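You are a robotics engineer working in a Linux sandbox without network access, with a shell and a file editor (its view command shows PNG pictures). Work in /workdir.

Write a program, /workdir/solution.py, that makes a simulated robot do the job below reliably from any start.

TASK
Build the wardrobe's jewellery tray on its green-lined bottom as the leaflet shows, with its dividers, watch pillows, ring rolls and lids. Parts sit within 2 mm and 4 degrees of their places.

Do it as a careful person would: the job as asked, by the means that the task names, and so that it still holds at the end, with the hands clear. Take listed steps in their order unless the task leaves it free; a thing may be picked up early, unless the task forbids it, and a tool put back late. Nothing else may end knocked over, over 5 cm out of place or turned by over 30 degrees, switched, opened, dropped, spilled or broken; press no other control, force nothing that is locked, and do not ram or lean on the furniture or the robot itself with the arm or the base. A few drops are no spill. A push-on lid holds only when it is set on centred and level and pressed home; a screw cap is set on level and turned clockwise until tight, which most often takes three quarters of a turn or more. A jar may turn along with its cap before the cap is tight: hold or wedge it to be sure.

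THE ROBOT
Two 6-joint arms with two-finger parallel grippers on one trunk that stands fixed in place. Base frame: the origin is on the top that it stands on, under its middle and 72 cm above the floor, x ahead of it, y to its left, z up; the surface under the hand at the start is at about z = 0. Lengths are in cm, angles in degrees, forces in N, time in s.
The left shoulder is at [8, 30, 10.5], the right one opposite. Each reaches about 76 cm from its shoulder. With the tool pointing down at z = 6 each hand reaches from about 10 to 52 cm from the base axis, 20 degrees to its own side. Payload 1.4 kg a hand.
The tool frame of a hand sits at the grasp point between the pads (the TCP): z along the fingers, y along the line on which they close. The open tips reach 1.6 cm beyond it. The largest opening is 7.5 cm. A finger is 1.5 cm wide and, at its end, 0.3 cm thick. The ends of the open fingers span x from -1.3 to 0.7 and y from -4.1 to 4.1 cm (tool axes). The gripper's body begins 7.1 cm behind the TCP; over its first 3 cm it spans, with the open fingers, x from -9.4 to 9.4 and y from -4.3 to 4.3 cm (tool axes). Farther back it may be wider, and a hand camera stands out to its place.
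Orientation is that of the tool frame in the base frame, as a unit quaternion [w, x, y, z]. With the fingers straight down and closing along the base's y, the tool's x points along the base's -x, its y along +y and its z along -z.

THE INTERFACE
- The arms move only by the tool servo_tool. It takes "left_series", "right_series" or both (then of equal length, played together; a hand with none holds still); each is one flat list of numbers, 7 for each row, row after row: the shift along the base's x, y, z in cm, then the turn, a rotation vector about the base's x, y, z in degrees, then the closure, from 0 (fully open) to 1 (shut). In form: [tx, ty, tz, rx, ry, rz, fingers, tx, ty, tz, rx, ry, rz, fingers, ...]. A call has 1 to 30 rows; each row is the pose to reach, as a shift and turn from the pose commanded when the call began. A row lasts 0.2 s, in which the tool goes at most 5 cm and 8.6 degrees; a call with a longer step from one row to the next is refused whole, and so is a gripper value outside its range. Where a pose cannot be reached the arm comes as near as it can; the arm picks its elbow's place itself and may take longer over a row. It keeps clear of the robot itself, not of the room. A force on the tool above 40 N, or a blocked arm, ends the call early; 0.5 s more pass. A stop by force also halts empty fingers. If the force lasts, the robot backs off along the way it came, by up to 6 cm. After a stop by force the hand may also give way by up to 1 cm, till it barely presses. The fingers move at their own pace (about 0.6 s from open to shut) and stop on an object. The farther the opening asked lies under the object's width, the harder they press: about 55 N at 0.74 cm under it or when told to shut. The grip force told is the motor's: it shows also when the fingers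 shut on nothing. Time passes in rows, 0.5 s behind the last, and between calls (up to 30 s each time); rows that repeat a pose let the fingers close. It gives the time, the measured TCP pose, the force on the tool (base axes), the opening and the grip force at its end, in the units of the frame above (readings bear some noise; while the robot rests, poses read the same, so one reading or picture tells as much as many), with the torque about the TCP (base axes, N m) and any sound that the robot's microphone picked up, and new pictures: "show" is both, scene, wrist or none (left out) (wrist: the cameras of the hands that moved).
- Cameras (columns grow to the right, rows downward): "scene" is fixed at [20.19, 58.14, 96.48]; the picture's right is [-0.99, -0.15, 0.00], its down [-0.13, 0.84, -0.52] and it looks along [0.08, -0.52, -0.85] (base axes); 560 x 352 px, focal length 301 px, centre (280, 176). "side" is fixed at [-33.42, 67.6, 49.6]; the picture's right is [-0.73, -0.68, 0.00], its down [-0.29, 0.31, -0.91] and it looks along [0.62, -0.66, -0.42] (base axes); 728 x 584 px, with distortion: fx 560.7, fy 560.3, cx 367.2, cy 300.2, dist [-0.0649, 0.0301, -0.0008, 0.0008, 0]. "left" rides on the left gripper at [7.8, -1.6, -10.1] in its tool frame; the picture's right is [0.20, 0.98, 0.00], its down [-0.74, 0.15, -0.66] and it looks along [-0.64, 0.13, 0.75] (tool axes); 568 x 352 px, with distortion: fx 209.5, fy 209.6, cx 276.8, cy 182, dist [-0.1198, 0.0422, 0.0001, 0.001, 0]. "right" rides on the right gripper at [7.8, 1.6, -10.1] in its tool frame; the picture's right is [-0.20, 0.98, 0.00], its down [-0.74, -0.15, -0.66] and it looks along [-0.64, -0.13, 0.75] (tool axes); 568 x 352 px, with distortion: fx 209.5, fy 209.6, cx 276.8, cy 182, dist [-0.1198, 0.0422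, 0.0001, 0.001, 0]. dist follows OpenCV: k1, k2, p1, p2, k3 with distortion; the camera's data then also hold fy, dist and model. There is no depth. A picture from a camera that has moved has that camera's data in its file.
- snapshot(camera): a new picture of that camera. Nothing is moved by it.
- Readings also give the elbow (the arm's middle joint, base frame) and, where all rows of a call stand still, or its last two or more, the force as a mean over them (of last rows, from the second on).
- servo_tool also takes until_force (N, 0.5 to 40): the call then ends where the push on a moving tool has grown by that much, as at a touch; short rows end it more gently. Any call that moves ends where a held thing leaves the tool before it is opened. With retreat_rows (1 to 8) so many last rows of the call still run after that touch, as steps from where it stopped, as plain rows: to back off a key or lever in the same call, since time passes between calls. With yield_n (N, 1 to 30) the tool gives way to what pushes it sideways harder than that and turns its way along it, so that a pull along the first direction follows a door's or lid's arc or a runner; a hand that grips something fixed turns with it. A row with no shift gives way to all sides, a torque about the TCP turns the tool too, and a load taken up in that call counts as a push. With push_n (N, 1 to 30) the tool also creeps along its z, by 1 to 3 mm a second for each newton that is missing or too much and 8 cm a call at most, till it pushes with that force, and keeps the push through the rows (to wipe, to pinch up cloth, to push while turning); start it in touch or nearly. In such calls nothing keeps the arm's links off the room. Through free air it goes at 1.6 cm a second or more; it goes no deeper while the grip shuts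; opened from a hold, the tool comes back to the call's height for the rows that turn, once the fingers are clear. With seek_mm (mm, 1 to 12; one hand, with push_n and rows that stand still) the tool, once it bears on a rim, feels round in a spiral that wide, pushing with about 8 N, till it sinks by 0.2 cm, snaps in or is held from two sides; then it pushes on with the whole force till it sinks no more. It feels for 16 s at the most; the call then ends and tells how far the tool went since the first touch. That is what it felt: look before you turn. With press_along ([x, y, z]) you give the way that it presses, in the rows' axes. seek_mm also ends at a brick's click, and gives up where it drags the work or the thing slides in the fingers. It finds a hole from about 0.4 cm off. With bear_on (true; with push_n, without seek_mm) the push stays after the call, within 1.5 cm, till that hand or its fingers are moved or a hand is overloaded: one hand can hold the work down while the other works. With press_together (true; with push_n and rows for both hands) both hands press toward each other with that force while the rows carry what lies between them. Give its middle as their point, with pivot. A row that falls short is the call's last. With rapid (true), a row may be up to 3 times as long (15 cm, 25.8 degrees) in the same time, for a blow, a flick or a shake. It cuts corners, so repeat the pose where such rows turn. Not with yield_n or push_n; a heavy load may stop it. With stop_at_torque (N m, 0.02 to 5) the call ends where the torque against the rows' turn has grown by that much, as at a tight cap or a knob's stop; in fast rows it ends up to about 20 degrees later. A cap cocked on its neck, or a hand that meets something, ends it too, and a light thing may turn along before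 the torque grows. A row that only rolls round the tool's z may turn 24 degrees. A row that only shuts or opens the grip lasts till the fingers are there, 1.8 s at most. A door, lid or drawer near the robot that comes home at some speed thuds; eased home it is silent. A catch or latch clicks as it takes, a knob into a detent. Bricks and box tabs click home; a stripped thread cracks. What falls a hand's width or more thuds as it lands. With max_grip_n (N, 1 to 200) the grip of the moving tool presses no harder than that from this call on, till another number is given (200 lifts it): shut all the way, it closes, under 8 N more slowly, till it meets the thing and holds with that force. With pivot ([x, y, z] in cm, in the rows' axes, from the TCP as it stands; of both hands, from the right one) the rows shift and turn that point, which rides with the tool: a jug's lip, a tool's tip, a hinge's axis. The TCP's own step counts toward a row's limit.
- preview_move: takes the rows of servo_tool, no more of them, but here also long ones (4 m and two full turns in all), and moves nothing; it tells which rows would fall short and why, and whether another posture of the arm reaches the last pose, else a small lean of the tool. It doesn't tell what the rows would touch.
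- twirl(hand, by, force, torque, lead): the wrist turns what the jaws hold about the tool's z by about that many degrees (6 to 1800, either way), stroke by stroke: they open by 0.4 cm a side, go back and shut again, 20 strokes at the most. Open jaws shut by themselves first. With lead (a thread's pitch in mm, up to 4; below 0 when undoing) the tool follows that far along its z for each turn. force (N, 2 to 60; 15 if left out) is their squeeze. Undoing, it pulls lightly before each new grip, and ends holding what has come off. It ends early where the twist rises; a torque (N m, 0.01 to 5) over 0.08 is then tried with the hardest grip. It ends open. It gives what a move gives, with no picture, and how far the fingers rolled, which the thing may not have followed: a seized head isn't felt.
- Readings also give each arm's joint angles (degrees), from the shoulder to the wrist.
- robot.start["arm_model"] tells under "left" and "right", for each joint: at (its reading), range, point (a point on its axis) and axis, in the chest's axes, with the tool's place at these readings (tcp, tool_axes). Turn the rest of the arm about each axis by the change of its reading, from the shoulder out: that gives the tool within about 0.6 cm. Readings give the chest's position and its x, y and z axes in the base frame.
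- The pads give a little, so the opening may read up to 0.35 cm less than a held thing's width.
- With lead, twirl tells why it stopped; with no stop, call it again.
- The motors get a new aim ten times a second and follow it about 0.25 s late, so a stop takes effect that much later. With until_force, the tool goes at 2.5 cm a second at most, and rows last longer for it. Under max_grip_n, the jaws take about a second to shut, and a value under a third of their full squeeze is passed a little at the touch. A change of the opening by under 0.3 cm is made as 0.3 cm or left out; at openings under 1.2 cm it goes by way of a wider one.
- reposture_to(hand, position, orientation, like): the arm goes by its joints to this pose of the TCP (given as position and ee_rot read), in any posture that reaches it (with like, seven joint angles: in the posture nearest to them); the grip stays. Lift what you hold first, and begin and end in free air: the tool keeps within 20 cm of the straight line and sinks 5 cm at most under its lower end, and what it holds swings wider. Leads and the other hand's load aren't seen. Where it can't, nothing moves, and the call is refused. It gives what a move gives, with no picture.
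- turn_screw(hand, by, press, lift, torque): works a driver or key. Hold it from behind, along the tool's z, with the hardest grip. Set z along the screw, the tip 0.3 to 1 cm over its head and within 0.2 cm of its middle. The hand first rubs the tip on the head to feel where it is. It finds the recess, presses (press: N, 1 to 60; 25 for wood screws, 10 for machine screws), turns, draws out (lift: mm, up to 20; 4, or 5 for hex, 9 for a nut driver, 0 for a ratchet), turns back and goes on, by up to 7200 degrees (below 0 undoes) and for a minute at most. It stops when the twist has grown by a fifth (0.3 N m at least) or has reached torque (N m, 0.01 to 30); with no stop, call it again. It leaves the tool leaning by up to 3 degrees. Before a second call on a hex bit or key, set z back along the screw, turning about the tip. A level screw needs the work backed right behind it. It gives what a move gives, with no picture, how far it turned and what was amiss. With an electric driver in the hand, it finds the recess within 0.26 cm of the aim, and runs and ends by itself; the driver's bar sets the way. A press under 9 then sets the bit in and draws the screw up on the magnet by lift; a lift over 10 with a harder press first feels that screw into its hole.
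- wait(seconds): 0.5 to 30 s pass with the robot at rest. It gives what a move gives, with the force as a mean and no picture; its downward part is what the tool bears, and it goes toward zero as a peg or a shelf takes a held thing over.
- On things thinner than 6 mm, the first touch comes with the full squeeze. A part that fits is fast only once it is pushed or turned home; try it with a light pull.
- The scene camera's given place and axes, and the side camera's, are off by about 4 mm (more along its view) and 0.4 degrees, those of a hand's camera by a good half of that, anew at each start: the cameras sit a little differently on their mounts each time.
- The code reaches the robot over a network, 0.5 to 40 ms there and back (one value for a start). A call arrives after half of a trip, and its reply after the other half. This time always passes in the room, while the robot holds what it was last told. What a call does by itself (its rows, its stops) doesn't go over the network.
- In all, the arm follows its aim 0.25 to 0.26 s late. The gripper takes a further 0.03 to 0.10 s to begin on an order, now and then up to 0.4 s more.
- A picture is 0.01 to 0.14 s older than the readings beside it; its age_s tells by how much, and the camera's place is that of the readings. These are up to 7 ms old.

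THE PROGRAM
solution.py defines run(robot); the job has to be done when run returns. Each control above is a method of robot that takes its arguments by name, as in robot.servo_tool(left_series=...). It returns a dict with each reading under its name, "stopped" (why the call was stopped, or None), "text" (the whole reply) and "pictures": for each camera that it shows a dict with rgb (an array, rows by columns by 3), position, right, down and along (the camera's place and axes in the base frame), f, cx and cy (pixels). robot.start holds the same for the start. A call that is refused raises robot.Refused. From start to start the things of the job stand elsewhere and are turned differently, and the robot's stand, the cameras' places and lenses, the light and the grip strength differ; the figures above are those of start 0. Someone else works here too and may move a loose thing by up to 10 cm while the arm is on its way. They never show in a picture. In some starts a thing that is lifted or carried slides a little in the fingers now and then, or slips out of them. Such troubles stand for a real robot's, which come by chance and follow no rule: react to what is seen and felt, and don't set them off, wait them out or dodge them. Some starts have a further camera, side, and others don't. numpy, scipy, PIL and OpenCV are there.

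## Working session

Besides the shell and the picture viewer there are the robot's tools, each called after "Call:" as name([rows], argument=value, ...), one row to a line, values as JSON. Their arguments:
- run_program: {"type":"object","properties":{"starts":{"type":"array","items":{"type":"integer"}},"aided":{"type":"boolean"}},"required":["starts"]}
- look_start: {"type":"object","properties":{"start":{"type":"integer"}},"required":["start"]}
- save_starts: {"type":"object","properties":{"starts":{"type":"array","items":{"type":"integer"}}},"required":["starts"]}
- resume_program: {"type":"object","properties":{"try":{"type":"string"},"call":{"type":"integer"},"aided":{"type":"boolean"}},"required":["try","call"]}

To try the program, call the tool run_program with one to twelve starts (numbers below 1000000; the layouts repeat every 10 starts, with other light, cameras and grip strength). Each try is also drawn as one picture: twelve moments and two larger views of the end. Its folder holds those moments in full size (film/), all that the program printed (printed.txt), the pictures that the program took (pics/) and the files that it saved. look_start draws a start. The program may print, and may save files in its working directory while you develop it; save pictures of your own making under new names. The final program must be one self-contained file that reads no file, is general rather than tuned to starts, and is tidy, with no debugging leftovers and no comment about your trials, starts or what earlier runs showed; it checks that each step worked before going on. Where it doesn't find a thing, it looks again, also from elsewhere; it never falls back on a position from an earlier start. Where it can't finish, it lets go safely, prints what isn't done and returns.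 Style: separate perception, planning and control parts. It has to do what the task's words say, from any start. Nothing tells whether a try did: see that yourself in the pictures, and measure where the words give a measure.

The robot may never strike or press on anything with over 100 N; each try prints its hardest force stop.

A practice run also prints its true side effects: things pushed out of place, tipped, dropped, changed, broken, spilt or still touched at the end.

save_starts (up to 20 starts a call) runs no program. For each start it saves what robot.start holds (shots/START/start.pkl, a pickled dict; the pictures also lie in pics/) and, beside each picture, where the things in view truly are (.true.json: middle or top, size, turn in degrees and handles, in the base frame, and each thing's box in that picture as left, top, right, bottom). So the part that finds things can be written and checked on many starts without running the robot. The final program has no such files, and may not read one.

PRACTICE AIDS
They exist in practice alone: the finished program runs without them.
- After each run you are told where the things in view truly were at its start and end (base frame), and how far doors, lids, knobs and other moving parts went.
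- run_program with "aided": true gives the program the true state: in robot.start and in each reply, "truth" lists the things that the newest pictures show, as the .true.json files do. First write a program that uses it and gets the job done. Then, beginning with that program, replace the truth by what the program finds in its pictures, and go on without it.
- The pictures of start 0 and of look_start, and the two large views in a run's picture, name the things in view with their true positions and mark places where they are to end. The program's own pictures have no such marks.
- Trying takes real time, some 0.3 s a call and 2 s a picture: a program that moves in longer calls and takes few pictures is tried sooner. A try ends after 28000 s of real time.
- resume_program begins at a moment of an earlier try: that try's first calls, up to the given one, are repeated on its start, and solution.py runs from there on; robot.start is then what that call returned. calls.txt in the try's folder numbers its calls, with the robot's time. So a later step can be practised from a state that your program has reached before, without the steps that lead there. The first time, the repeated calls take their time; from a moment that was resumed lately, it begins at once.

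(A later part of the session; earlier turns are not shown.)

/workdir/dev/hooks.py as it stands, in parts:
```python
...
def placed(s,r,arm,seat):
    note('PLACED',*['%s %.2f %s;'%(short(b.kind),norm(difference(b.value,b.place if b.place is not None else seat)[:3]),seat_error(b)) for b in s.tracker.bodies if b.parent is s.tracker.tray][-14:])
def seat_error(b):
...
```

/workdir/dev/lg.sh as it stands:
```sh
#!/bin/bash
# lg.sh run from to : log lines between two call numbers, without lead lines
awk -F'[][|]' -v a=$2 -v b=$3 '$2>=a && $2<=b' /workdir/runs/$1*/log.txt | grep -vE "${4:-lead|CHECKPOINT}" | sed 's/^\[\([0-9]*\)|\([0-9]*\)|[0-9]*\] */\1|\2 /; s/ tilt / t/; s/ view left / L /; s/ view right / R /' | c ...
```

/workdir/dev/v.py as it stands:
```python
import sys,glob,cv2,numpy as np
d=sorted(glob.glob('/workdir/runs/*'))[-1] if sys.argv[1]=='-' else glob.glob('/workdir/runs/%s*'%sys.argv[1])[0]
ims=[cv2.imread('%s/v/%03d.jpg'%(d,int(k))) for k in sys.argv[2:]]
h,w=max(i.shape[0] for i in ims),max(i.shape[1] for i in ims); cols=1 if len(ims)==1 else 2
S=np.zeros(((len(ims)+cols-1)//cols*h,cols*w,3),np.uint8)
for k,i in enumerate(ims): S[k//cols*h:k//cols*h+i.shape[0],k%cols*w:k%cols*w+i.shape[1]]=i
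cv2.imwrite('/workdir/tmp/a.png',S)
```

```bash
cd /workdir; dev/lg.sh 042_start166 195 600 '' 170 | head -220
```

```text
196|77 L swa H 41/0.87,5/0.99 moved 0.00 0.0 T(-0.2 0.3 0.1 t0) |
196|77 start_far_end 0 1.49 1.40 ok
198|78 L swa H 36/0.86,1/0.98 moved 0.00 0.0 T(-0.3 0.3 0.0 t1) | wpi0.5
198|78 push_home 0 4.60 4.45 ok
198|78 RELEASE short wall 0.03 -0.06 -0.02 -0.47 0.38 0.16
203|79 L swa  116/0.95,114/0.95 moved 0.01 0.2 T(-0.2 0.3 0.0 t0) | sdi0.4
203|79 PLACED lwa 0.03 ok; lwa 0.06 ok; swa 0.03 ok; swa 0.00 ok;
203|79 TAKE long divider left 21.58 51.39 2.77 fit t0 at -6.20 0.00 3.10
206|80 L ldi  45/0.59,13/0.58 48/0.61,15/0.65 moved 0.12 0.4 T(-0.3 0.4 -0.1 t0) |
206|80 evidence ldi 0.00 0.00 -3.41 -3.41 
208|81 L ldi  87/0.85,15/0.75 moved 0.13 0.5 T(-0.3 0.3 -0.1 t0) | bbo0.4
208|81 evidence ldi 0.00 0.00 -3.41 -3.41 
210|82 L ldi  76/0.73,13/0.68 moved 0.02 0.1 T(-0.3 0.3 -0.1 t0) | bbo0.6
210|82 evidence ldi 0.00 0.00 -3.41 -3.41 
211|82 gripped 0.50
213|83 L ldi H 28/0.43,9/0.73 28/0.44,9/0.78 27/0.60,1/0.15 moved 2.19 6.6 T(-0.4 -0.1 2.0 t0) |
216|84 L ldi H 57/0.16,1/0.70 57/0.16,1/0.70 67/0.67,5/0.33 moved 3.12 5.9 T(-0.3 -1.3 -0.3 t3) |
218|85 L ldi H 68/0.69,5/0.01 63/0.74,1/0.40 moved 0.07 0.2 T(-0.2 -1.4 -0.1 t2) |
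220|86 L ldi H 66/0.71,3/0.28 moved 0.04 0.1 T(-0.2 -1.4 -0.0 t2) |
222|87 L ldi H 66/0.72,3/0.28 moved 0.10 0.4 T(-0.2 -1.4 0.0 t3) |
222|87 start_near_end 0 1.11 -0.13 ok
225|88 L ldi H 67/0.62,3/0.12 66/0.69,3/0.06 69/0.69,3/0.18 moved 0.02 0.0 T(-0.2 -1.5 0.4 t5) |
225|88 RIM 1.69 1.09
225|88 start_far_end 0 2.17 0.01 AGAIN
228|89 L ldi H 68/0.71,4/0.44 moved 0.16 0.6 T(-0.2 -1.2 0.4 t5) | sho0.5
228|89 RIM 1.75 0.84
228|89 start_far_end 1 2.11 0.01 AGAIN
231|90 L ldi H 65/0.64,4/0.72 64/0.61,3/0.69 61/0.60,1/0.75 moved 0.16 0.2 T(-0.3 -1.2 0.5 t5) |
231|90 RIM 1.70 1.02
231|90 start_far_end 2 2.14 0.01 AGAIN
234|91 L ldi H 62/0.66,2/0.11 60/0.71,2/0.48 moved 0.04 0.2 T(-0.2 -1.0 0.5 t5) |
234|91 RIM 1.83 1.15
234|91 start_far_end 3 2.32 0.01 AGAIN
234|91 TROUBLE the long divider does not go in
234|91 RECOVER
249|96 sift 5
249|96 FOUND ldi(17,53,2.8) ldi(19,53,25.6)~ sdi(21,-9,2.7) sdi(22,-13,2.7) rro(41,-24,1.7) rro(8,14,1.6) wpi(50,42,1.9) wpi(52,55,1.9) lli(45,2,1.4) lli(36,-9,1.4) bbo(3
251|97 L ldi H 60/0.58,0/0.40 60/0.53,2/0.00 60/0.58,2/0.17 moved 0.04 0.1 T(-0.2 1.7 0.2 t4) | wpi0.6
253|98 L ldi H 64/0.65,2/0.17 61/0.66,0/0.40 73/0.55,2/0.28 moved 0.02 0.0 T(-0.2 1.7 0.2 t3) |
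255|99 L ldi H 64/0.73,2/0.27 moved 0.02 0.0 T(-0.2 1.7 0.3 t3) |
257|100 L ldi H 63/0.75,2/0.17 moved 0.01 0.0 T(-0.1 1.7 0.2 t3) |
257|100 start_near_end 0 1.00 -0.36 ok
260|101 L ldi H 62/0.45,2/0.05 59/0.55,2/0.48 59/0.57,2/0.49 moved 0.39 0.6 T(-0.1 1.4 0.7 t4) |
260|101 RIM 1.70 1.29
260|101 start_far_end 0 2.19 0.01 AGAIN
263|102 L ldi H 59/0.78,2/0.02 moved 0.08 0.4 T(-0.1 1.4 0.7 t4) |
263|102 RIM 1.76 1.39
263|102 start_far_end 1 2.31 0.01 AGAIN
266|103 L ldi H 56/0.85,0/0.34 moved 0.02 0.2 T(-0.1 1.3 0.8 t4) |
266|103 start_far_end 2 1.69 1.42 ok
268|104 L ldi H 52/0.65,0/0.12 54/0.77,2/0.05 moved 0.56 1.1 T(-0.2 0.9 1.5 t10) |
268|104 push_home 0 4.19 3.18 AGAIN
270|105 L ldi H 50/0.58,1/0.02 47/0.64,2/1.00 50/0.68,2/1.00 moved 0.03 0.2 T(-0.2 0.8 1.6 t10) |
270|105 push_home 1 4.19 3.10 AGAIN
272|106 L ldi H 49/0.85,1/0.13 moved 0.06 0.6 T(-0.2 0.8 1.5 t11) |
272|106 push_home 2 4.41 2.94 AGAIN
272|106 RELEASE long divider 0.29 -0.02 0.83 -1.08 -3.45 1.52
275|106 PRESS long divider
278|107 L bbo  208/0.93,28/0.85 moved 0.01 0.0 T(-0.2 0.4 -0.1 t0) |
280|108 L bbo  203/0.93,28/0.91 moved 0.00 0.0 T(-0.2 0.4 -0.1 t0) | ldi0.6
282|109 L bbo  197/0.93,28/0.91 moved 0.02 0.1 T(-0.3 0.4 -0.1 t0) |
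283|109 press 4.84
284|110 L bbo  174/0.79,5/0.75 moved 0.01 0.1 T(-0.2 0.3 -0.1 t0) | ldi0.2
285|110 press 4.79
286|111 L bbo  200/0.79,39/0.82 moved 0.01 0.0 T(-0.3 0.3 -0.1 t0) | ldi0.2
287|111 press 4.72
288|112 L bbo  192/0.77,39/0.80 moved 0.01 0.0 T(-0.3 0.3 -0.1 t0) | ldi0.2
289|112 TROUBLE a long divider does not lie in its place
289|112 RECOVER
303|117 sift 5
303|117 sift 5
319|124 sift 12
319|124 sift 12
319|124 sift 12
319|124 evidence ldi 0.00 0.00 -16.00 -16.00 TURNED
319|124 FOUND ldi(17,53,2.7) ldi(34,23,3.8)~ sdi(21,-9,2.7) sdi(22,-13,2.7) rro(41,-24,1.7) rro(8,14,1.6) wpi(50,42,1.9) wpi(52,55,1.9) lli(45,2,1.4) lli(36,-9,1.4) bbo(3
319|124 TAKE long divider left 34.24 23.13 3.77 pass t12 at -4.50 1.37 1.80
323|125 L ldi  143/0.71,41/0.67 moved 0.10 1.8 T(-0.2 0.4 0.1 t90) |
323|125 evidence ldi 0.00 0.00 -22.82 -22.82 
325|126 L ldi  138/0.71,34/0.68 moved 0.02 0.6 T(-0.2 0.4 0.2 t90) |
325|126 evidence ldi 0.00 0.00 -24.30 -24.30 
327|127 L ldi  140/0.70,35/0.54 141/0.69,36/0.52 moved 0.01 0.2 T(-0.2 0.5 0.2 t90) | swa0.4
327|127 evidence ldi 0.00 0.00 -25.51 -25.51 
329|128 L ldi  138/0.77,36/0.48 moved 0.01 0.1 T(-0.2 0.5 0.2 t90) | swa0.3
329|128 evidence ldi 0.00 0.00 -26.65 -26.65 
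330|128 gripped 3.50
332|129 L ldi H 86/0.68,29/0.73 86/0.70,28/0.77 85/0.70,27/0.80 moved 0.06 0.2 T(-0.2 0.4 0.1 t90) | swa0.6
332|129 PASS 18.19 -1.62 24.00 stand
335|130 L ldi H 78/0.74,30/0.78 moved 0.04 0.1 T(-0.2 0.4 0.1 t59) | sdi0.6
337|131 R ldi H 92/0.75,0/0.97 moved 0.03 0.1 T(-0.1 0.4 0.1 t59) |
337|131 evidence ldi 0.00 0.00 -26.65 -26.65 
339|132 R ldi H 90/0.70,0/0.97 91/0.70,0/1.00 moved 0.01 0.1 T(-0.1 0.4 0.1 t59) |
339|132 evidence ldi 0.00 0.00 -26.65 -26.65 
341|133 R ldi H 100/0.66,0/0.98 94/0.66,0/0.91 moved 0.01 0.1 T(-0.1 0.4 0.2 t59) |
341|133 evidence ldi 0.00 0.00 -26.65 -26.65 
343|134 R ldi H 90/0.69,0/0.95 90/0.69,0/0.93 moved 0.02 0.1 T(-0.1 0.4 0.2 t59) |
343|134 evidence ldi 0.00 0.00 -26.65 -26.65 
345|135 R ldi H 100/0.66,0/0.84 97/0.65,0/0.78 moved 0.01 0.1 T(-0.2 0.4 0.2 t59) |
345|135 evidence ldi 0.00 0.00 -26.65 -26.65 
346|135 gripped 0.53
349|136 R ldi H 74/0.89,5/0.93 moved 0.05 0.2 T(-0.1 0.4 0.1 t56) |
351|136 STAND 38.55 -33.46 0.00 -6.30
353|137 R ldi H 76/0.94,9/0.79 moved 0.03 0.1 T(-0.2 0.3 -0.1 t1) |
355|138 R ldi H 76/0.96,9/0.88 moved 0.02 0.1 T(-0.2 0.3 -0.1 t0) |
359|139 R ldi  128/0.97,12/0.92 moved 0.01 0.3 T(-0.2 0.4 -0.0 t0) |
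359|139 evidence ldi 0.00 0.00 -26.65 -26.65 
362|139 PREVIEW True
362|139 TAKE long divider left 17.37 53.11 2.72 fit t0 at -6.20 0.00 3.10
364|140 L ldi  43/0.45,13/0.68 41/0.55,12/0.71 moved 0.54 1.9 T(-0.7 0.5 -0.0 t0) |
364|140 evidence ldi 0.00 0.00 -2.97 -2.97 
366|141 L ldi  83/0.64,15/0.73 78/0.68,15/0.60 moved 0.14 0.2 T(-0.6 0.4 -0.0 t0) |
366|141 evidence ldi 0.00 0.00 -2.97 -2.97 
368|142 L ldi  68/0.56,13/0.52 73/0.61,13/0.24 moved 0.07 0.1 T(-0.6 0.5 -0.0 t0) |
368|142 evidence ldi 0.00 0.00 -2.97 -2.97 
369|142 gripped 0.50
371|143 L ldi H 31/0.30,10/0.65 29/0.31,9/0.71 29/0.31,10/0.65 moved 0.01 0.0 T(0.0 0.3 -0.1 t1) | wpi0.3 bbo0.1
371|143 TROUBLE the long divider has shifted in the fingers
371|143 RECOVER
383|148 sift 5
383|148 FOUND ldi(20,55,25.0) ldi(39,-33,1.8) sdi(21,-9,2.7) sdi(22,-13,2.7) rro(40,-24,1.6) rro(8,14,1.6) wpi(50,42,1.9) wpi(52,55,2.0) lli(45,2,1.4) lli(36,-9,1.4) bbo(
386|149 L ldi H 56/0.97,10/0.95 moved 0.03 0.0 T(-0.2 0.4 0.0 t3) |
388|150 L ldi H 56/0.96,10/0.88 moved 0.02 0.0 T(-0.2 0.4 0.1 t3) |
390|151 L ldi H 55/0.98,8/0.93 moved 0.02 0.0 T(-0.2 0.4 -0.0 t3) |
392|152 L ldi H 52/0.98,6/0.94 moved 0.01 0.0 T(-0.2 0.4 0.0 t3) |
392|152 start_near_end 0 1.23 -0.21 ok
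395|153 L ldi H 49/0.98,4/0.95 moved 0.01 0.0 T(-0.2 0.4 0.1 t0) |
395|153 start_far_end 0 1.68 1.59 ok
397|154 L ldi H 29/0.98,0/0.00 moved 0.01 0.0 T(-0.2 0.4 0.1 t0) |
397|154 push_home 0 4.69 4.60 ok
397|154 RELEASE long divider -0.10 -0.10 -0.14 -0.55 0.20 0.05
403|155 L ldi  121/0.63,6/0.54 142/0.57,6/0.80 142/0.57,4/0.63 moved 0.05 0.1 T(-0.2 0.3 -0.1 t0) |
403|155 PLACED lwa 0.05 ok; lwa 0.02 ok; swa 0.03 ok; swa 0.04 ok; ldi 0.00 ok;
403|155 TAKE long divider right 38.61 -33.46 1.81 stand t0 at 0.00 0.00 3.10
406|156 R ldi  99/0.97,11/0.91 moved 0.04 0.1 T(-0.2 0.3 -0.0 t0) |
406|156 evidence ldi 0.00 0.00 -26.65 -26.65 
408|157 R ldi  128/0.97,9/0.88 moved 0.02 0.1 T(-0.2 0.3 -0.0 t0) |
408|157 evidence ldi 0.00 0.00 -26.65 -26.65 
410|158 R ldi  123/0.91,9/0.82 moved 0.01 0.1 T(-0.2 0.3 0.0 t0) |
410|158 evidence ldi 0.00 0.00 -26.65 -26.65 
411|158 gripped 0.50
413|159 R ldi H 75/0.96,5/0.87 moved 0.04 0.2 T(-0.1 0.3 -0.1 t1) |
413|159 STAND 13.75 11.30 0.00 56.26
415|160 R ldi H 76/0.93,5/0.78 moved 0.03 0.1 T(-0.3 0.4 -0.0 t0) |
417|161 R ldi H 64/0.93,5/0.77 moved 0.02 0.1 T(-0.2 0.3 0.1 t1) |
421|162 R ldi  84/0.66,9/0.09 87/0.63,9/0.04 moved 0.62 0.3 T(-1.2 1.1 -1.5 t90) | rro0.4
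421|162 TROUBLE the long divider is not where it was
421|162 RECOVER
436|167 sift 5
436|167 sift 5
436|167 evidence ldi 0.00 -0.00 -13.20 -13.20 TURNED
436|167 FOUND ldi(12,12,0.3)~ sdi(21,-9,2.7) sdi(22,-13,2.7) rro(40,-24,1.7) rro(8,14,1.7) wpi(50,42,1.9) wpi(52,55,2.0) lli(45,2,1.4) lli(36,-9,1.4) bbo(33,22,1.3) lho(1
439|167 PREVIEW True
439|167 TAKE long divider left 12.18 12.45 0.32 pass t10 at -4.23 -1.35 1.80
441|168 L ldi  103/0.97,14/0.86 moved 0.06 0.2 T(-0.2 0.3 0.0 t90) | sho0.5
441|168 evidence ldi 0.00 -0.00 -16.58 -16.58 
443|169 L ldi  101/0.96,12/0.80 moved 0.03 0.0 T(-0.2 0.3 0.0 t90) |
443|169 evidence ldi 0.00 -0.00 -21.17 -21.17 
445|170 L ldi  104/0.78,11/0.63 moved 0.01 0.1 T(-0.2 0.3 0.0 t90) |
445|170 evidence ldi 0.00 -0.00 -23.95 -23.95 
446|170 gripped 3.48
448|171 L ldi H 71/0.97,12/0.95 moved 0.07 0.1 T(-0.2 0.3 0.0 t90) |
448|171 PASS 39.36 -13.72 14.28 fit
452|172 L ldi H 37/0.76,4/0.60 moved 0.02 0.0 T(-0.1 0.5 -0.1 t18) |
454|173 R ldi H 49/0.94,4/0.93 moved 0.02 0.2 T(-0.1 0.5 -0.0 t18) |
454|173 evidence ldi 0.00 -0.00 -23.95 -23.95 
456|174 R ldi H 53/0.95,3/0.95 moved 0.04 0.0 T(-0.1 0.4 -0.0 t18) | lho0.6
456|174 evidence ldi 0.00 -0.00 -23.95 -23.95 
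458|175 R ldi H 43/0.89,2/0.99 moved 0.03 0.1 T(-0.1 0.4 -0.1 t18) |
458|175 evidence ldi 0.00 -0.00 -23.95 -23.95 
459|175 gripped 0.50
462|176 R ldi H 24/0.89,2/1.00 moved 0.06 0.3 T(-0.3 0.3 -0.1 t18) |
465|177 R ldi H 38/0.95,2/1.00 moved 0.05 0.1 T(-0.2 0.3 -0.0 t3) |
467|178 R ldi H 38/0.95,0/0.00 moved 0.01 0.1 T(-0.2 0.3 -0.1 t2) |
469|179 R ldi H 41/0.95,2/1.00 moved 0.01 0.0 T(-0.2 0.2 -0.0 t2) |
471|180 R ldi H 32/0.95,0/0.00 moved 0.00 0.0 T(-0.2 0.3 -0.1 t2) |
471|180 start_near_end 0 1.30 -0.08 ok
474|181 R ldi H 35/0.95,0/0.00 moved 0.03 0.0 T(-0.2 0.2 -0.1 t1) |
474|181 RIM 0.69 0.12
474|181 start_far_end 0 0.71 0.00 AGAIN
477|182 R ldi H 32/0.95,0/0.00 moved 0.01 0.1 T(-0.2 0.2 0.1 t2) |
477|182 RIM 0.86 0.21
477|182 start_far_end 1 0.89 0.00 AGAIN
480|183 R ldi H 38/0.95,0/0.00 moved 0.00 0.1 T(-0.1 0.2 -0.1 t2) |
480|183 RIM 0.85 -0.04
480|183 start_far_end 2 0.84 -0.00 AGAIN
483|184 R ldi H 34/0.96,0/0.00 moved 0.01 0.1 T(-0.2 0.1 0.1 t2) |
483|184 RIM 1.05 0.21
483|184 start_far_end 3 1.08 0.00 AGAIN
483|184 TROUBLE the long divider does not go in
483|184 RECOVER
499|189 sift 5
499|189 FOUND ldi(22,-57,23.2) sdi(21,-9,2.7) sdi(22,-13,2.7) rro(40,-24,1.7) rro(8,14,1.6) wpi(50,42,2.0) wpi(52,55,2.0) lli(45,2,1.4) lli(36,-9,1.4) bbo(33,22,1.3) lho(
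502|190 R ldi H 40/0.96,2/1.00 moved 0.01 0.2 T(-0.2 0.3 -0.1 t3) |
504|191 R ldi H 42/0.96,2/1.00 moved 0.01 0.1 T(-0.1 0.2 -0.1 t2) |
506|192 R ldi H 41/0.96,2/1.00 moved 0.01 0.0 T(-0.2 0.2 -0.0 t3) |
508|193 R ldi H 29/0.96,0/0.00 moved 0.01 0.0 T(-0.2 0.2 -0.0 t3) |
508|193 start_near_end 0 1.46 0.02 ok
511|194 R ldi H 32/0.96,0/0.00 moved 0.02 0.0 T(-0.1 0.2 -0.0 t1) |
511|194 RIM 0.96 0.58
511|194 start_far_end 0 1.05 0.00 AGAIN
514|195 R ldi H 40/0.95,2/1.00 moved 0.04 0.4 T(-0.2 0.1 -0.4 t2) |
514|195 start_far_end 1 0.19 -0.14 AGAIN
516|196 R ldi H 43/0.94,4/0.76 moved 0.03 0.1 T(-0.2 0.2 -0.3 t1) |
518|197 R ldi H 43/0.95,4/0.81 moved 0.02 0.1 T(-0.1 0.2 -0.4 t1) |
520|198 R ldi H 28/0.97,2/0.99 moved 0.01 0.0 T(-0.1 0.2 -0.3 t1) |
520|198 start_near_end 0 1.63 0.32 ok
523|199 R ldi H 35/0.94,2/0.50 moved 0.01 0.0 T(-0.1 0.2 -0.2 t1) |
523|199 RIM 0.67 -0.07
523|199 start_far_end 2 0.66 -0.00 AGAIN
526|200 R ldi H 37/0.95,2/0.76 moved 0.03 0.3 T(-0.1 0.2 -0.1 t2) |
526|200 RIM 1.04 -0.07
526|200 start_far_end 3 1.03 -0.00 AGAIN
526|200 TROUBLE the long divider does not go in
526|200 RECOVER
540|205 sift 5
540|205 FOUND ldi(23,-58,23.5) sdi(21,-9,2.7) sdi(22,-13,2.7) rro(40,-24,1.7) rro(8,14,1.6) wpi(50,42,2.0) wpi(52,55,2.0) lli(45,2,1.4) lli(36,-9,1.4) bbo(33,22,1.3) lho(
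540|205 ASIDE long divider
540|205 STAND 46.06 -32.71 0.00 175.32
542|206 R ldi H 43/0.90,4/0.97 moved 0.05 0.2 T(-0.3 0.2 -0.1 t0) |
544|207 R ldi H 44/0.88,4/0.94 moved 0.01 0.1 T(-0.2 0.4 -0.1 t0) |
```

```bash
cd /workdir; dev/lg.sh 042_start166 460 490 'CHECKPOINT' 200; dev/lg.sh 042_start166 545 600 '' 170; python dev/v.py 042_start166 177 184
```

```text
461|175 lead 8  dq 0.16 0.38 -0.41 -0.49 0.27 0.08 q 42 6 131 -40 84 71 F 2 -2 0 w 5.97
462|176 R ldi H 24/0.89,2/1.00 moved 0.06 0.3 T(-0.3 0.3 -0.1 t18) |
465|177 R ldi H 38/0.95,2/1.00 moved 0.05 0.1 T(-0.2 0.3 -0.0 t3) |
466|177 lead 12  dq 0.02 0.63 0.38 0.03 -0.09 -0.02 q -53 45 52 57 109 33 F 3 3 1 w 0.50
467|178 R ldi H 38/0.95,0/0.00 moved 0.01 0.1 T(-0.2 0.3 -0.1 t2) |
468|178 lead 9  dq -0.02 0.13 0.32 -0.15 0.04 0.13 q -53 44 52 56 109 33 F -1 0 0 w 0.50
469|179 R ldi H 41/0.95,2/1.00 moved 0.01 0.0 T(-0.2 0.2 -0.0 t2) |
470|179 lead 29 T dq -0.09 0.16 -0.53 0.37 -0.18 -0.11 q -53 43 57 52 109 33 F 1 1 1 w 0.50
471|180 R ldi H 32/0.95,0/0.00 moved 0.00 0.0 T(-0.2 0.3 -0.1 t2) |
471|180 start_near_end 0 1.30 -0.08 ok
473|180 lead 56 T dq 0.07 -0.58 -1.38 0.86 0.55 0.02 q -53 46 50 57 108 33 F 2 2 3 w 0.50
474|181 R ldi H 35/0.95,0/0.00 moved 0.03 0.0 T(-0.2 0.2 -0.1 t1) |
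474|181 RIM 0.69 0.12
474|181 start_far_end 0 0.71 0.00 AGAIN
476|181 lead 56 T dq 0.06 -1.03 -0.29 -0.03 0.52 -0.01 q -53 46 51 57 108 33 F 2 2 3 w 0.50
477|182 R ldi H 32/0.95,0/0.00 moved 0.01 0.1 T(-0.2 0.2 0.1 t2) |
477|182 RIM 0.86 0.21
477|182 start_far_end 1 0.89 0.00 AGAIN
479|182 lead 56 T dq -0.01 -1.01 -0.14 -0.84 0.78 -0.01 q -53 47 49 57 107 33 F -2 -3 0 w 0.50
480|183 R ldi H 38/0.95,0/0.00 moved 0.00 0.1 T(-0.1 0.2 -0.1 t2) |
480|183 RIM 0.85 -0.04
480|183 start_far_end 2 0.84 -0.00 AGAIN
482|183 lead 56 T dq 0.11 -0.70 -0.46 -0.41 0.77 -0.00 q -53 47 50 57 107 33 F -6 -7 -3 w 0.50
483|184 R ldi H 34/0.96,0/0.00 moved 0.01 0.1 T(-0.2 0.1 0.1 t2) |
483|184 RIM 1.05 0.21
483|184 start_far_end 3 1.08 0.00 AGAIN
483|184 TROUBLE the long divider does not go in
483|184 RECOVER
486|184 lead 6  dq 0.02 -0.93 -0.14 -0.14 0.25 0.17 q -53 50 36 68 107 33 F 1 3 2 w 0.50
548|208 R ldi  77/0.97,2/0.93 moved 0.10 0.1 T(-0.4 0.4 -0.0 t0) |
548|208 evidence ldi 0.00 -0.00 -23.95 -23.95 
548|208 TAKE long divider right 46.20 -32.60 1.81 fit t30 at 8.50 0.00 3.10
550|209 R ldi  101/0.98,6/0.98 moved 0.11 0.2 T(-0.3 0.4 -0.0 t0) |
550|209 evidence ldi 0.00 -0.00 -23.95 -23.95 
552|210 R ldi  81/0.95,2/0.98 moved 0.01 0.1 T(-0.3 0.4 -0.0 t0) |
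552|210 evidence ldi 0.00 -0.00 -23.95 -23.95 
554|211 R ldi  64/0.89,0/0.84 moved 0.01 0.0 T(-0.3 0.4 -0.0 t0) |
554|211 evidence ldi 0.00 -0.00 -23.95 -23.95 
556|212 R ldi  65/0.89,0/0.78 moved 0.01 0.1 T(-0.3 0.4 -0.0 t0) |
556|212 evidence ldi 0.00 -0.00 -23.95 -23.95 
557|212 gripped 0.50
559|213 R ldi H 39/0.91,2/0.96 moved 0.01 0.1 T(-0.3 0.4 -0.1 t1) |
561|214 R ldi H 38/0.93,2/1.00 moved 0.05 0.1 T(-0.2 0.2 0.0 t3) |
563|215 R ldi H 41/0.95,2/1.00 moved 0.01 0.1 T(-0.1 0.2 0.0 t2) |
565|216 R ldi H 40/0.95,2/1.00 moved 0.01 0.0 T(-0.1 0.2 -0.1 t3) |
567|217 R ldi H 29/0.95,0/0.00 moved 0.01 0.0 T(-0.1 0.2 -0.1 t3) |
567|217 start_near_end 0 1.32 -0.06 ok
570|218 R ldi H 28/0.96,0/0.00 moved 0.01 0.0 T(-0.1 0.2 -0.1 t0) |
570|218 start_far_end 0 1.57 1.29 ok
572|219 R ldi H 0/0.00,0/0.00 0/0.00,0/0.00 0/0.00,0/0.00 moved 0.00 0.0 T(-0.2 0.3 -0.1 t0) |
572|219 TROUBLE the long divider has shifted in the fingers
572|219 RELEASE long divider 0.30 -0.01 -0.00 -0.18 -0.66 0.09
582|221 CRASH Traceback (most recent call last):
582|221 END 2379s
```

View /workdir/tmp/a.png

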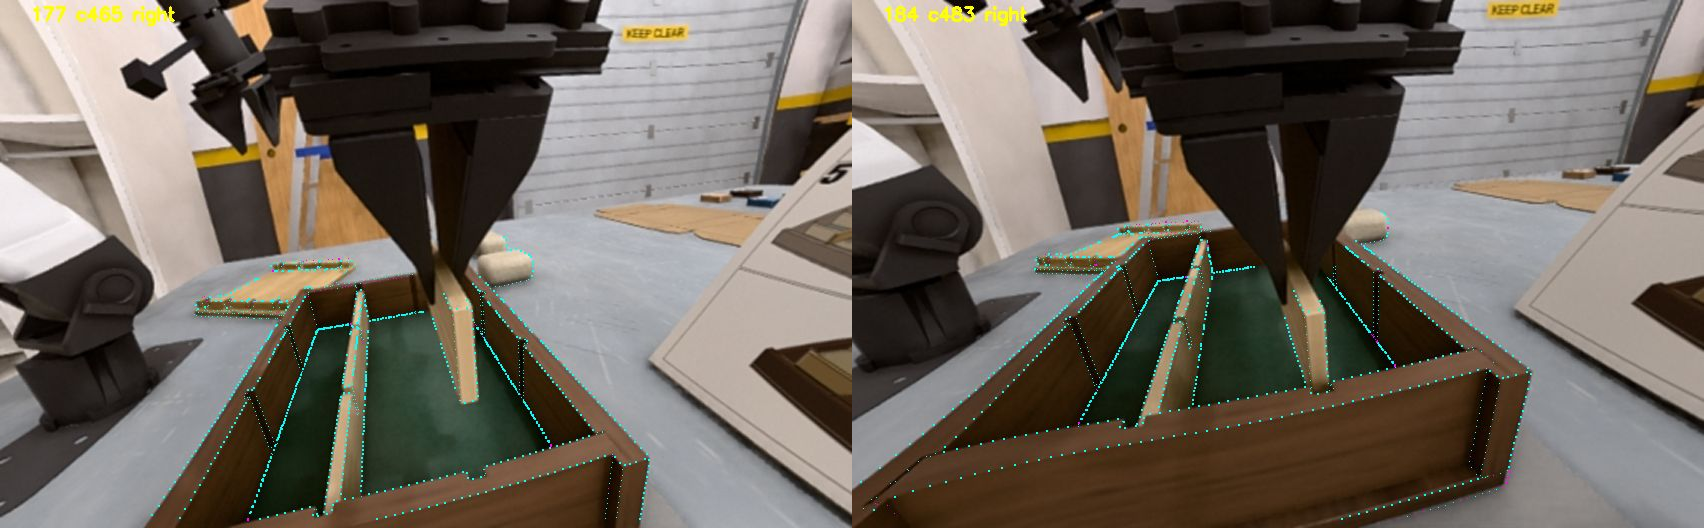

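```bash
cd /workdir; cat dev/run_few.py; cat dev/run_pin.py; cat dev/t73.py; sed -i 's/norm(difference(b.value,b.place if b.place is not None else seat)\[:3\])/norm(difference(b.value,b.place if b.place is not None else seat if seat is not None else b.value)[:3])/' dev/hooks.py; dev/lg.sh 042_start169 50 150 'CHECKPOINT' 170
```

```text
VERBOSE=True; MOST_TROUBLES=6; MOST_STEPS=3
def run(robot):
    DEV.robot=robot=Spy(robot)
    try:
        if RESUME: b=restore(RESUME); b.troubles=0
        else: b=Builder(robot)
        b.build(); b.clear_away()
        undone=[k for k,_ in b.jobs()]; print('undone',undone,'troubles',b.troubles); note('UNDONE',*undone)
    except Exception: note('CRASH',traceback.format_exc()[-1200:]); print('CRASH')
    note('END %.0fs'%(time.time()-DEV.t0))
VERBOSE=False
def near(f):
    p=apply(inv(f.target())@f.body.pose,[(f.near*f.half,0,0)])[0]
    return np.array([f.near*p[0]-f.half,p[1],f.entry-p[2]])
def attempt(f,variant,bold):
    f.hover(lambda:f.dipped(-.7),2 if bold==0 else 1)
    if variant=='D':
        centre=0j
        f.arm.lead([f.dipped(d,s) for d,s in zip(np.linspace(-.7,.3,14),sway(14,.1))])
        goals=[0,0]+[(.12+.03*k+.05*bold)*np.exp(2.4j*k) for k in range(7)]
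        for k,goal in enumerate(goals):
            p=near(f); centre+=goal-(p[0]+1j*p[1]); centre*=min(1,.8/abs(centre))
            f.arm.lead([f.dipped(min(.9,.5+.2*k),centre+.15*np.exp(.25j*np.pi*i)*(i<8)) for i in range(9)])
            if f.depths()[0]>.35: break
        f.tracker.unsettle(f.tracker.tray,.04); f.arm.check_hold(.03)
        f.rounds=k
    else:
        count=29 if bold==0 else 56
        depths=np.interp(np.linspace(0,1,count),(0,.1,.8,1),(-.7,-.2,.7,1))
        radius={'A':.1+.16*(bold%3),'B':.1+.16*(bold%3),'C':.26}[variant]
        aside=sway(count,radius)+f.drift*np.interp(depths,(-.2,.3),(0,1))
        f.push([f.dipped(*r) for r in zip(depths,aside)]); p=near(f); f.rounds=0
        if variant!='A': f.drift-=p[0]+1j*p[1]
    return f.near_end_is_in()
def run(robot):
    DEV.robot=robot=Spy(robot)
    try:
        b=restore(RESUME); arm=next(a for a in b.arms.values() if a.load)
        step=b.route(LONG_WALL).next_step(arm.side,arm.load,arm.hold())
        f=BoardFitting(arm,step.pose); f.arrive(f.dipped(-1.3)); rng=np.random.default_rng(1)
        for rep in range(6):
          bias=rng.normal(size=2)*.08*(rep>0); f.seat=step.pose@shift(*bias)
          for variant in 'ABCD':
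            f.drift=0j; t=DEV.t; ends=[]
            for bold in range(4):
                ok=attempt(f,variant,bold); ends+=[near(f),f.rounds,'|']
                if ok: break
            note('EXP',bias,variant,bold+1 if ok else 'FAIL','%.0fs'%(DEV.t-t),*ends)
    except Exception: note('CRASH',traceback.format_exc()[-1200:]); print('CRASH')
import pickle,numpy as np,sys
T=pickle.load(open('runs/%s/truths.pkl'%sys.argv[1],'rb'))
def rel(t,b):
    a=np.radians(b['yaw']); d=np.array(t['centre'])-b['centre']
    return np.round([d[0]*np.cos(a)+d[1]*np.sin(a),-d[0]*np.sin(a)+d[1]*np.cos(a),d[2]+1.2],2).tolist(),(t['yaw']-b['yaw']+90)%180-90,t['tilt']
for c,tag,cam,tr in T:
    if int(sys.argv[2])<=c<=int(sys.argv[3]) and cam:
        b=[t for t in tr if t['name'].startswith('lined tray')]
        if b: print(c,cam,b[0]['centre'],b[0]['yaw'],*[rel(t,b[0]) for t in tr if t['name']==sys.argv[4]])
50|24 L lwa H 79/0.46,18/0.55 69/0.86,9/0.66 moved 0.99 1.5 T(0.2 -0.5 -0.4 t1) |
52|25 L lwa H 44/0.68,6/0.42 50/0.76,13/0.57 moved 0.04 0.2 T(0.0 -0.4 -1.0 t4) |
53|25 lead 12  dq -0.38 -0.21 -0.72 0.82 -0.06 0.02 q 42 4 109 63 90 50 F 1 -1 1 w 1.12
54|26 L lwa H 42/0.69,5/0.35 49/0.77,11/0.66 moved 0.03 0.2 T(0.0 -0.5 -1.0 t3) |
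55|26 lead 9  dq 0.01 -0.17 -0.25 0.25 0.21 0.17 q 42 4 110 63 91 50 F 1 0 0 w 1.12
56|27 L lwa H 41/0.67,7/0.31 45/0.76,10/0.64 moved 0.30 1.7 T(0.0 -0.4 -0.6 t2) |
57|27 lead 14 T dq -0.11 -0.40 -0.51 0.66 -0.29 -0.20 q 43 3 112 60 91 51 F 1 0 3 w 1.12
58|27 lead 9 T dq -0.15 -0.83 -0.51 0.68 -0.38 -0.47 q 43 2 113 60 91 50 F -1 1 4 w 1.12
59|27 lead 9 T dq -0.12 -0.92 -0.85 1.03 -0.46 -0.44 q 43 2 113 60 91 50 F 0 0 7 w 1.12
60|27 lead 9 T dq -0.02 -1.68 -0.48 0.85 -0.35 -0.46 q 43 2 114 59 91 50 F 0 3 7 w 1.12
61|27 lead 9 T dq -0.05 -1.30 -0.87 0.78 -0.44 -0.49 q 43 2 114 59 91 50 F -1 -1 6 w 1.12
62|27 lead 9 T dq 0.07 -1.37 -0.81 0.88 -0.54 -0.36 q 43 2 114 59 91 50 F -1 0 7 w 1.12
63|27 lead 9 T dq -0.14 -1.32 -0.88 0.80 -0.43 -0.58 q 43 2 114 59 91 50 F 0 2 6 w 1.12
64|27 lead 9 T dq 0.16 -1.49 -0.68 0.23 -0.34 -0.17 q 43 1 114 58 91 50 F -1 0 7 w 1.12
65|27 lead 9 T dq 0.03 -1.54 -0.60 0.51 -0.35 -0.42 q 43 1 114 59 91 50 F -2 2 7 w 1.12
66|27 lead 9 T dq -0.10 -1.23 -1.07 0.43 -0.22 -0.21 q 44 1 114 59 92 51 F 1 0 6 w 1.12
67|28 L lwa H 44/0.80,10/0.67 moved 0.07 0.2 T(0.0 -0.4 -0.5 t1) |
67|28 start_near_end 0 -0.06 -1.04 AGAIN
68|28 lead 11  dq 0.07 -0.05 0.92 -0.47 -0.00 0.05 q 44 2 112 61 92 51 F 0 1 -2 w 1.12
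69|29 L lwa H 52/0.72,15/0.50 moved 0.16 0.7 T(0.1 -0.4 -0.4 t1) |
70|29 lead 9  dq -0.32 0.24 0.03 0.13 -0.42 -0.22 q 44 2 111 62 92 51 F -1 0 -2 w 1.12
71|30 L lwa H 44/0.81,10/0.69 moved 0.02 0.1 T(0.1 -0.4 -0.4 t1) |
72|30 lead 14 T dq -0.03 -0.16 -0.53 0.36 -0.15 -0.35 q 44 2 113 60 93 51 F 1 1 2 w 1.12
73|30 lead 9 T dq -0.08 -0.40 -0.75 0.50 -0.13 -0.28 q 44 2 113 59 93 51 F 2 -1 2 w 1.12
74|30 lead 9 T dq -0.14 -0.73 -0.83 0.49 -0.36 -0.45 q 44 1 114 59 92 51 F 1 0 5 w 1.12
75|30 lead 9 T dq -0.15 -0.83 -1.15 0.99 -0.27 -0.35 q 44 1 114 59 92 51 F 1 -1 5 w 1.12
76|30 lead 9 T dq -0.04 -0.97 -1.07 0.42 -0.23 -0.03 q 44 1 114 58 92 51 F 2 0 5 w 1.12
77|30 lead 9 T dq 0.19 -1.00 -1.01 0.47 -0.50 0.10 q 44 1 114 58 92 51 F 1 0 5 w 1.12
78|30 lead 9 T dq -0.03 -0.76 -1.31 0.61 -0.23 0.10 q 44 1 114 58 92 52 F 1 -1 6 w 1.12
79|30 lead 9 T dq 0.13 -0.88 -1.18 0.02 -0.67 -0.18 q 44 0 115 58 92 51 F 1 0 4 w 1.12
80|30 lead 9 T dq 0.18 -0.89 -1.09 0.36 -0.59 -0.13 q 44 1 114 58 92 51 F 1 -1 6 w 1.12
81|30 lead 9 T dq 0.05 -0.93 -1.15 -0.03 -0.36 0.29 q 44 0 115 58 92 52 F 3 -2 5 w 1.12
82|31 L lwa H 70/0.85,10/0.75 moved 0.03 0.2 T(0.1 -0.4 -0.4 t2) |
82|31 start_near_end 1 0.02 -0.97 AGAIN
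83|31 lead 11  dq -0.08 -0.13 0.19 -0.06 -0.22 0.07 q 44 2 112 61 93 52 F -2 2 -2 w 1.12
84|32 L lwa H 46/0.82,10/0.69 moved 0.02 0.1 T(0.0 -0.4 -0.4 t0) |
85|32 lead 9  dq 0.14 -0.04 -0.08 0.31 0.10 0.06 q 44 2 111 62 93 52 F 0 0 -1 w 1.12
86|33 L lwa H 49/0.83,10/0.72 moved 0.02 0.1 T(0.0 -0.4 -0.4 t0) |
87|33 lead 14 T dq 0.17 -0.05 -0.53 0.30 0.15 0.30 q 44 2 113 59 93 52 F 1 -2 3 w 1.12
88|33 lead 9 T dq 0.05 -0.32 -0.79 0.24 0.07 -0.06 q 44 1 114 59 93 52 F 1 -2 2 w 1.12
89|33 lead 9 T dq 0.12 -0.62 -0.91 0.07 -0.15 -0.34 q 44 1 114 58 93 51 F 0 0 2 w 1.12
90|33 lead 9 T dq 0.06 -0.73 -1.27 0.53 -0.14 -0.29 q 44 1 114 58 93 52 F 2 -2 5 w 1.12
91|33 lead 9 T dq 0.22 -0.59 -1.44 0.02 -0.17 0.21 q 44 0 115 58 93 52 F 2 -1 6 w 1.12
92|33 lead 9 T dq 0.17 -0.73 -1.23 -0.06 -0.57 0.07 q 44 0 115 58 92 51 F 0 -1 4 w 1.12
93|33 lead 9 T dq -0.14 -0.88 -1.08 -0.33 -0.44 -0.25 q 44 0 115 57 92 52 F 2 1 4 w 1.12
94|33 lead 9 T dq 0.23 -0.81 -1.12 -0.26 -0.54 -0.10 q 44 0 115 57 92 51 F 2 -1 5 w 1.12
95|33 lead 9 T dq 0.25 -0.65 -1.27 0.30 -0.50 -0.19 q 44 0 115 58 92 51 F 1 -1 5 w 1.12
96|33 lead 9 T dq -0.11 -0.37 -1.55 0.13 -0.46 0.02 q 44 0 115 58 92 52 F 2 -1 4 w 1.12
97|34 L lwa H 71/0.84,11/0.68 moved 0.01 0.1 T(-0.0 -0.4 -0.4 t2) |
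97|34 start_near_end 2 0.06 -0.90 AGAIN
98|34 lead 11  dq -0.17 0.30 -0.02 -0.09 -0.04 -0.02 q 44 2 112 61 93 52 F -1 0 -2 w 1.12
99|35 L lwa H 50/0.81,11/0.72 moved 0.01 0.0 T(-0.0 -0.4 -0.4 t1) |
100|35 lead 9  dq 0.04 0.31 -0.37 0.02 -0.00 -0.20 q 44 2 111 61 93 52 F 0 0 -1 w 1.12
101|36 L lwa H 52/0.83,11/0.73 moved 0.02 0.1 T(-0.0 -0.4 -0.4 t0) |
102|36 lead 14 T dq 0.28 -0.52 -0.59 0.29 0.08 0.11 q 45 1 113 59 93 52 F 1 -1 0 w 1.12
103|36 lead 9 T dq 0.15 -0.50 -0.51 0.17 -0.13 -0.24 q 44 1 114 59 93 51 F -1 0 0 w 1.12
104|36 lead 9 T dq 0.15 -0.69 -0.67 0.42 -0.36 -0.11 q 44 1 114 58 93 52 F 0 2 3 w 1.12
105|36 lead 9 T dq 0.07 -1.07 -0.70 0.92 -0.28 -0.19 q 44 1 114 58 93 52 F 0 2 2 w 1.12
106|36 lead 9 T dq 0.14 -0.99 -0.89 0.55 -0.26 -0.03 q 44 0 115 58 93 52 F 1 -1 5 w 1.12
107|36 lead 9 T dq 0.17 -1.24 -0.56 0.71 -0.71 0.05 q 44 1 115 58 92 51 F 1 -3 5 w 1.12
108|36 lead 9 T dq -0.05 -0.98 -0.86 0.89 -0.36 -0.20 q 44 1 114 58 93 52 F 0 1 3 w 1.12
109|36 lead 9 T dq 0.11 -0.98 -0.78 0.32 -0.88 -0.13 q 44 0 115 58 92 51 F 0 -1 4 w 1.12
110|36 lead 9 T dq -0.00 -1.33 -0.39 0.78 -0.73 -0.12 q 44 1 114 58 92 51 F -2 1 4 w 1.12
111|36 lead 9 T dq -0.13 -0.88 -0.94 0.62 -0.59 -0.04 q 44 0 115 58 93 52 F -1 2 3 w 1.12
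112|37 L lwa H 51/0.86,9/0.81 moved 0.02 0.1 T(0.0 -0.4 -0.3 t1) |
112|37 start_near_end 3 0.07 -0.78 AGAIN
113|37 lead 11  dq -0.02 -0.23 0.57 -0.31 -0.03 0.05 q 44 1 112 61 93 52 F -1 0 -1 w 1.12
114|38 L lwa H 49/0.84,10/0.76 moved 0.01 0.1 T(0.1 -0.5 -0.3 t0) |
115|38 lead 9  dq 0.20 -0.04 -0.18 0.01 0.12 0.25 q 45 1 112 61 93 52 F 0 0 -2 w 1.12
116|39 L lwa H 46/0.81,11/0.72 moved 0.02 0.1 T(0.0 -0.4 -0.4 t0) |
117|39 lead 14 T dq 0.05 -0.19 -0.36 0.09 -0.12 -0.12 q 45 1 113 59 93 52 F -1 1 0 w 1.12
118|39 lead 9 T dq 0.17 -0.16 -0.83 0.28 -0.20 -0.24 q 45 1 114 59 93 52 F 1 -1 1 w 1.12
119|39 lead 9 T dq 0.24 -0.61 -0.89 0.15 -0.16 -0.07 q 44 0 114 58 93 52 F 2 -2 4 w 1.12
120|39 lead 9 T dq -0.21 -0.77 -1.12 0.58 -0.27 -0.52 q 44 0 114 58 93 52 F 0 1 3 w 1.12
121|39 lead 9 T dq -0.02 -0.70 -1.28 -0.12 -0.18 -0.11 q 45 -1 115 57 93 52 F 2 -2 5 w 1.12
122|39 lead 9 T dq 0.04 -0.74 -1.16 0.03 -0.67 -0.02 q 44 0 115 57 93 51 F -1 0 2 w 1.12
123|39 lead 9 T dq -0.27 -0.91 -1.01 -0.28 -0.26 -0.13 q 45 -1 116 57 93 52 F -1 2 3 w 1.12
124|39 lead 9 T dq 0.11 -1.13 -0.77 -0.46 -0.60 0.16 q 44 -1 116 57 93 52 F 0 0 3 w 1.12
125|39 lead 9 T dq 0.02 -0.99 -0.88 0.25 -0.58 -0.04 q 44 0 115 58 93 51 F 0 1 2 w 1.12
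126|39 lead 9 T dq -0.02 -0.97 -0.96 -0.33 -0.16 -0.00 q 45 -1 116 57 93 52 F -1 1 3 w 1.12
127|40 L lwa H 71/0.86,11/0.68 moved 0.01 0.1 T(0.1 -0.5 -0.4 t2) |
127|40 start_near_end 4 0.08 -1.06 AGAIN
127|40 TROUBLE the long wall does not go in
127|40 RECOVER
130|40 lead 10  dq 0.28 0.08 0.34 -0.22 0.03 0.11 q 45 -1 102 73 93 52 F -1 1 -2 w 1.12
140|45 sift 5
140|45 FOUND lwa(21,56,22.9) lwa(1,49,2.3) swa(22,-11,3.2) swa(24,-7,3.2) ldi(32,56,2.7) ldi(27,56,2.7) sdi(20,-15,2.7) sdi(18,-19,2.7) rro(37,-23,1.6) rro(24,-33,1.6) wp
142|46 L lwa H 54/0.85,13/0.81 moved 0.04 0.2 T(0.1 -0.4 -0.1 t1) |
143|46 lead 12  dq 0.19 -0.19 -0.18 0.09 -0.04 0.17 q 45 1 112 61 94 53 F -1 3 -2 w 1.12
144|47 L lwa H 49/0.83,13/0.84 moved 0.04 0.2 T(0.1 -0.4 -0.2 t1) |
145|47 lead 9  dq 0.04 0.35 -0.19 0.16 -0.08 -0.41 q 45 1 112 61 95 52 F 1 -1 -1 w 1.12
146|48 L lwa H 50/0.86,14/0.88 moved 0.03 0.2 T(0.1 -0.4 -0.2 t1) |
147|48 lead 14 T dq -0.16 -0.31 -0.40 0.32 -0.16 -0.16 q 45 1 114 59 95 53 F 0 -1 0 w 1.12
148|48 lead 9 T dq -0.08 -0.57 -0.27 0.07 0.12 -0.23 q 45 0 115 58 95 53 F 1 -1 1 w 1.12
149|48 lead 9 T dq 0.04 -0.57 -0.68 0.44 0.41 0.09 q 46 0 115 58 95 53 F 2 -1 3 w 1.12
150|48 lead 9 T dq -0.06 -1.08 -0.65 0.59 0.61 0.09 q 46 0 115 58 95 53 F -1 1 2 w 1.12
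```

```bash
cd /workdir; python dev/t73.py 042_start169 55 150 'long tray wall'
```

```text
56 left [29.0, 20.0, 1.2] 10.0 ([-0.03, -8.83, 4.7], 1.0, 2) ([-21.93, 33.42, 2.3], 63.0, 0)
67 left [29.0, 20.0, 1.2] 10.0 ([-0.25, -8.89, 4.4], 0.0, 1) ([-21.93, 33.42, 2.3], 63.0, 0)
69 left [29.0, 20.0, 1.2] 10.0 ([-0.41, -8.66, 4.5], 0.0, 1) ([-21.93, 33.42, 2.3], 63.0, 0)
71 left [29.0, 20.0, 1.2] 10.0 ([-0.35, -8.87, 4.9], 0.0, 1) ([-21.93, 33.42, 2.3], 63.0, 0)
82 left [29.0, 20.0, 1.2] 10.0 ([-0.25, -8.89, 4.4], 1.0, 2) ([-21.93, 33.42, 2.3], 63.0, 0)
84 left [29.0, 20.0, 1.2] 10.0 ([-0.35, -8.87, 5.0], 1.0, 0) ([-21.93, 33.42, 2.3], 63.0, 0)
86 left [29.0, 20.0, 1.2] 10.0 ([-0.35, -8.87, 5.1], 0.0, 0) ([-21.93, 33.42, 2.3], 63.0, 0)
97 left [29.0, 20.0, 1.2] 10.0 ([-0.27, -8.99, 4.4], 1.0, 2) ([-21.93, 33.42, 2.3], 63.0, 0)
99 left [29.0, 20.0, 1.2] 10.0 ([-0.25, -8.89, 4.9], 1.0, 1) ([-21.93, 33.42, 2.3], 63.0, 0)
101 left [29.0, 20.0, 1.2] 10.0 ([-0.28, -9.09, 5.1], 0.0, 0) ([-21.93, 33.42, 2.3], 63.0, 0)
112 left [29.0, 20.0, 1.2] 10.0 ([-0.35, -8.87, 4.4], 1.0, 1) ([-21.93, 33.42, 2.3], 63.0, 0)
114 left [29.0, 20.0, 1.2] 10.0 ([-0.35, -8.87, 5.0], 1.0, 0) ([-21.93, 33.42, 2.3], 63.0, 0)
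116 left [29.0, 20.0, 1.2] 10.0 ([-0.27, -8.99, 5.2], 1.0, 0) ([-21.93, 33.42, 2.3], 63.0, 0)
127 left [29.0, 20.0, 1.2] 10.0 ([-0.27, -8.99, 4.5], 1.0, 2) ([-21.93, 33.42, 2.3], 63.0, 0)
132 left [29.0, 20.0, 1.2] 10.0 ([1.78, -8.34, 12.9], 89.0, 21) ([-21.93, 33.42, 2.3], 63.0, 0)
135 left [29.0, 20.0, 1.2] 10.0 ([9.49, 0.86, 39.5], 51.0, 56) ([-21.93, 33.42, 2.3], 63.0, 0)
137 left [29.0, 20.0, 1.2] 10.0 ([1.92, -16.18, 11.4], 38.0, 16) ([-21.93, 33.42, 2.3], 63.0, 0)
139 scene [29.0, 20.0, 1.2] 10.0 ([-1.19, 35.85, 22.6], 53.0, 23) ([-21.93, 33.42, 2.3], 63.0, 0)
140 side [29.0, 20.0, 1.2] 10.0 ([-1.19, 35.85, 22.6], 53.0, 23) ([-21.93, 33.42, 2.3], 63.0, 0)
142 left [29.0, 20.0, 1.2] 10.0 ([0.03, -9.04, 8.4], 1.0, 1) ([-21.93, 33.42, 2.3], 63.0, 0)
144 left [29.0, 20.0, 1.2] 10.0 ([-0.27, -8.99, 5.4], 0.0, 1) ([-21.93, 33.42, 2.3], 63.0, 0)
146 left [29.0, 20.0, 1.2] 10.0 ([-0.27, -8.99, 5.1], 0.0, 1) ([-21.93, 33.42, 2.3], 63.0, 0)
```

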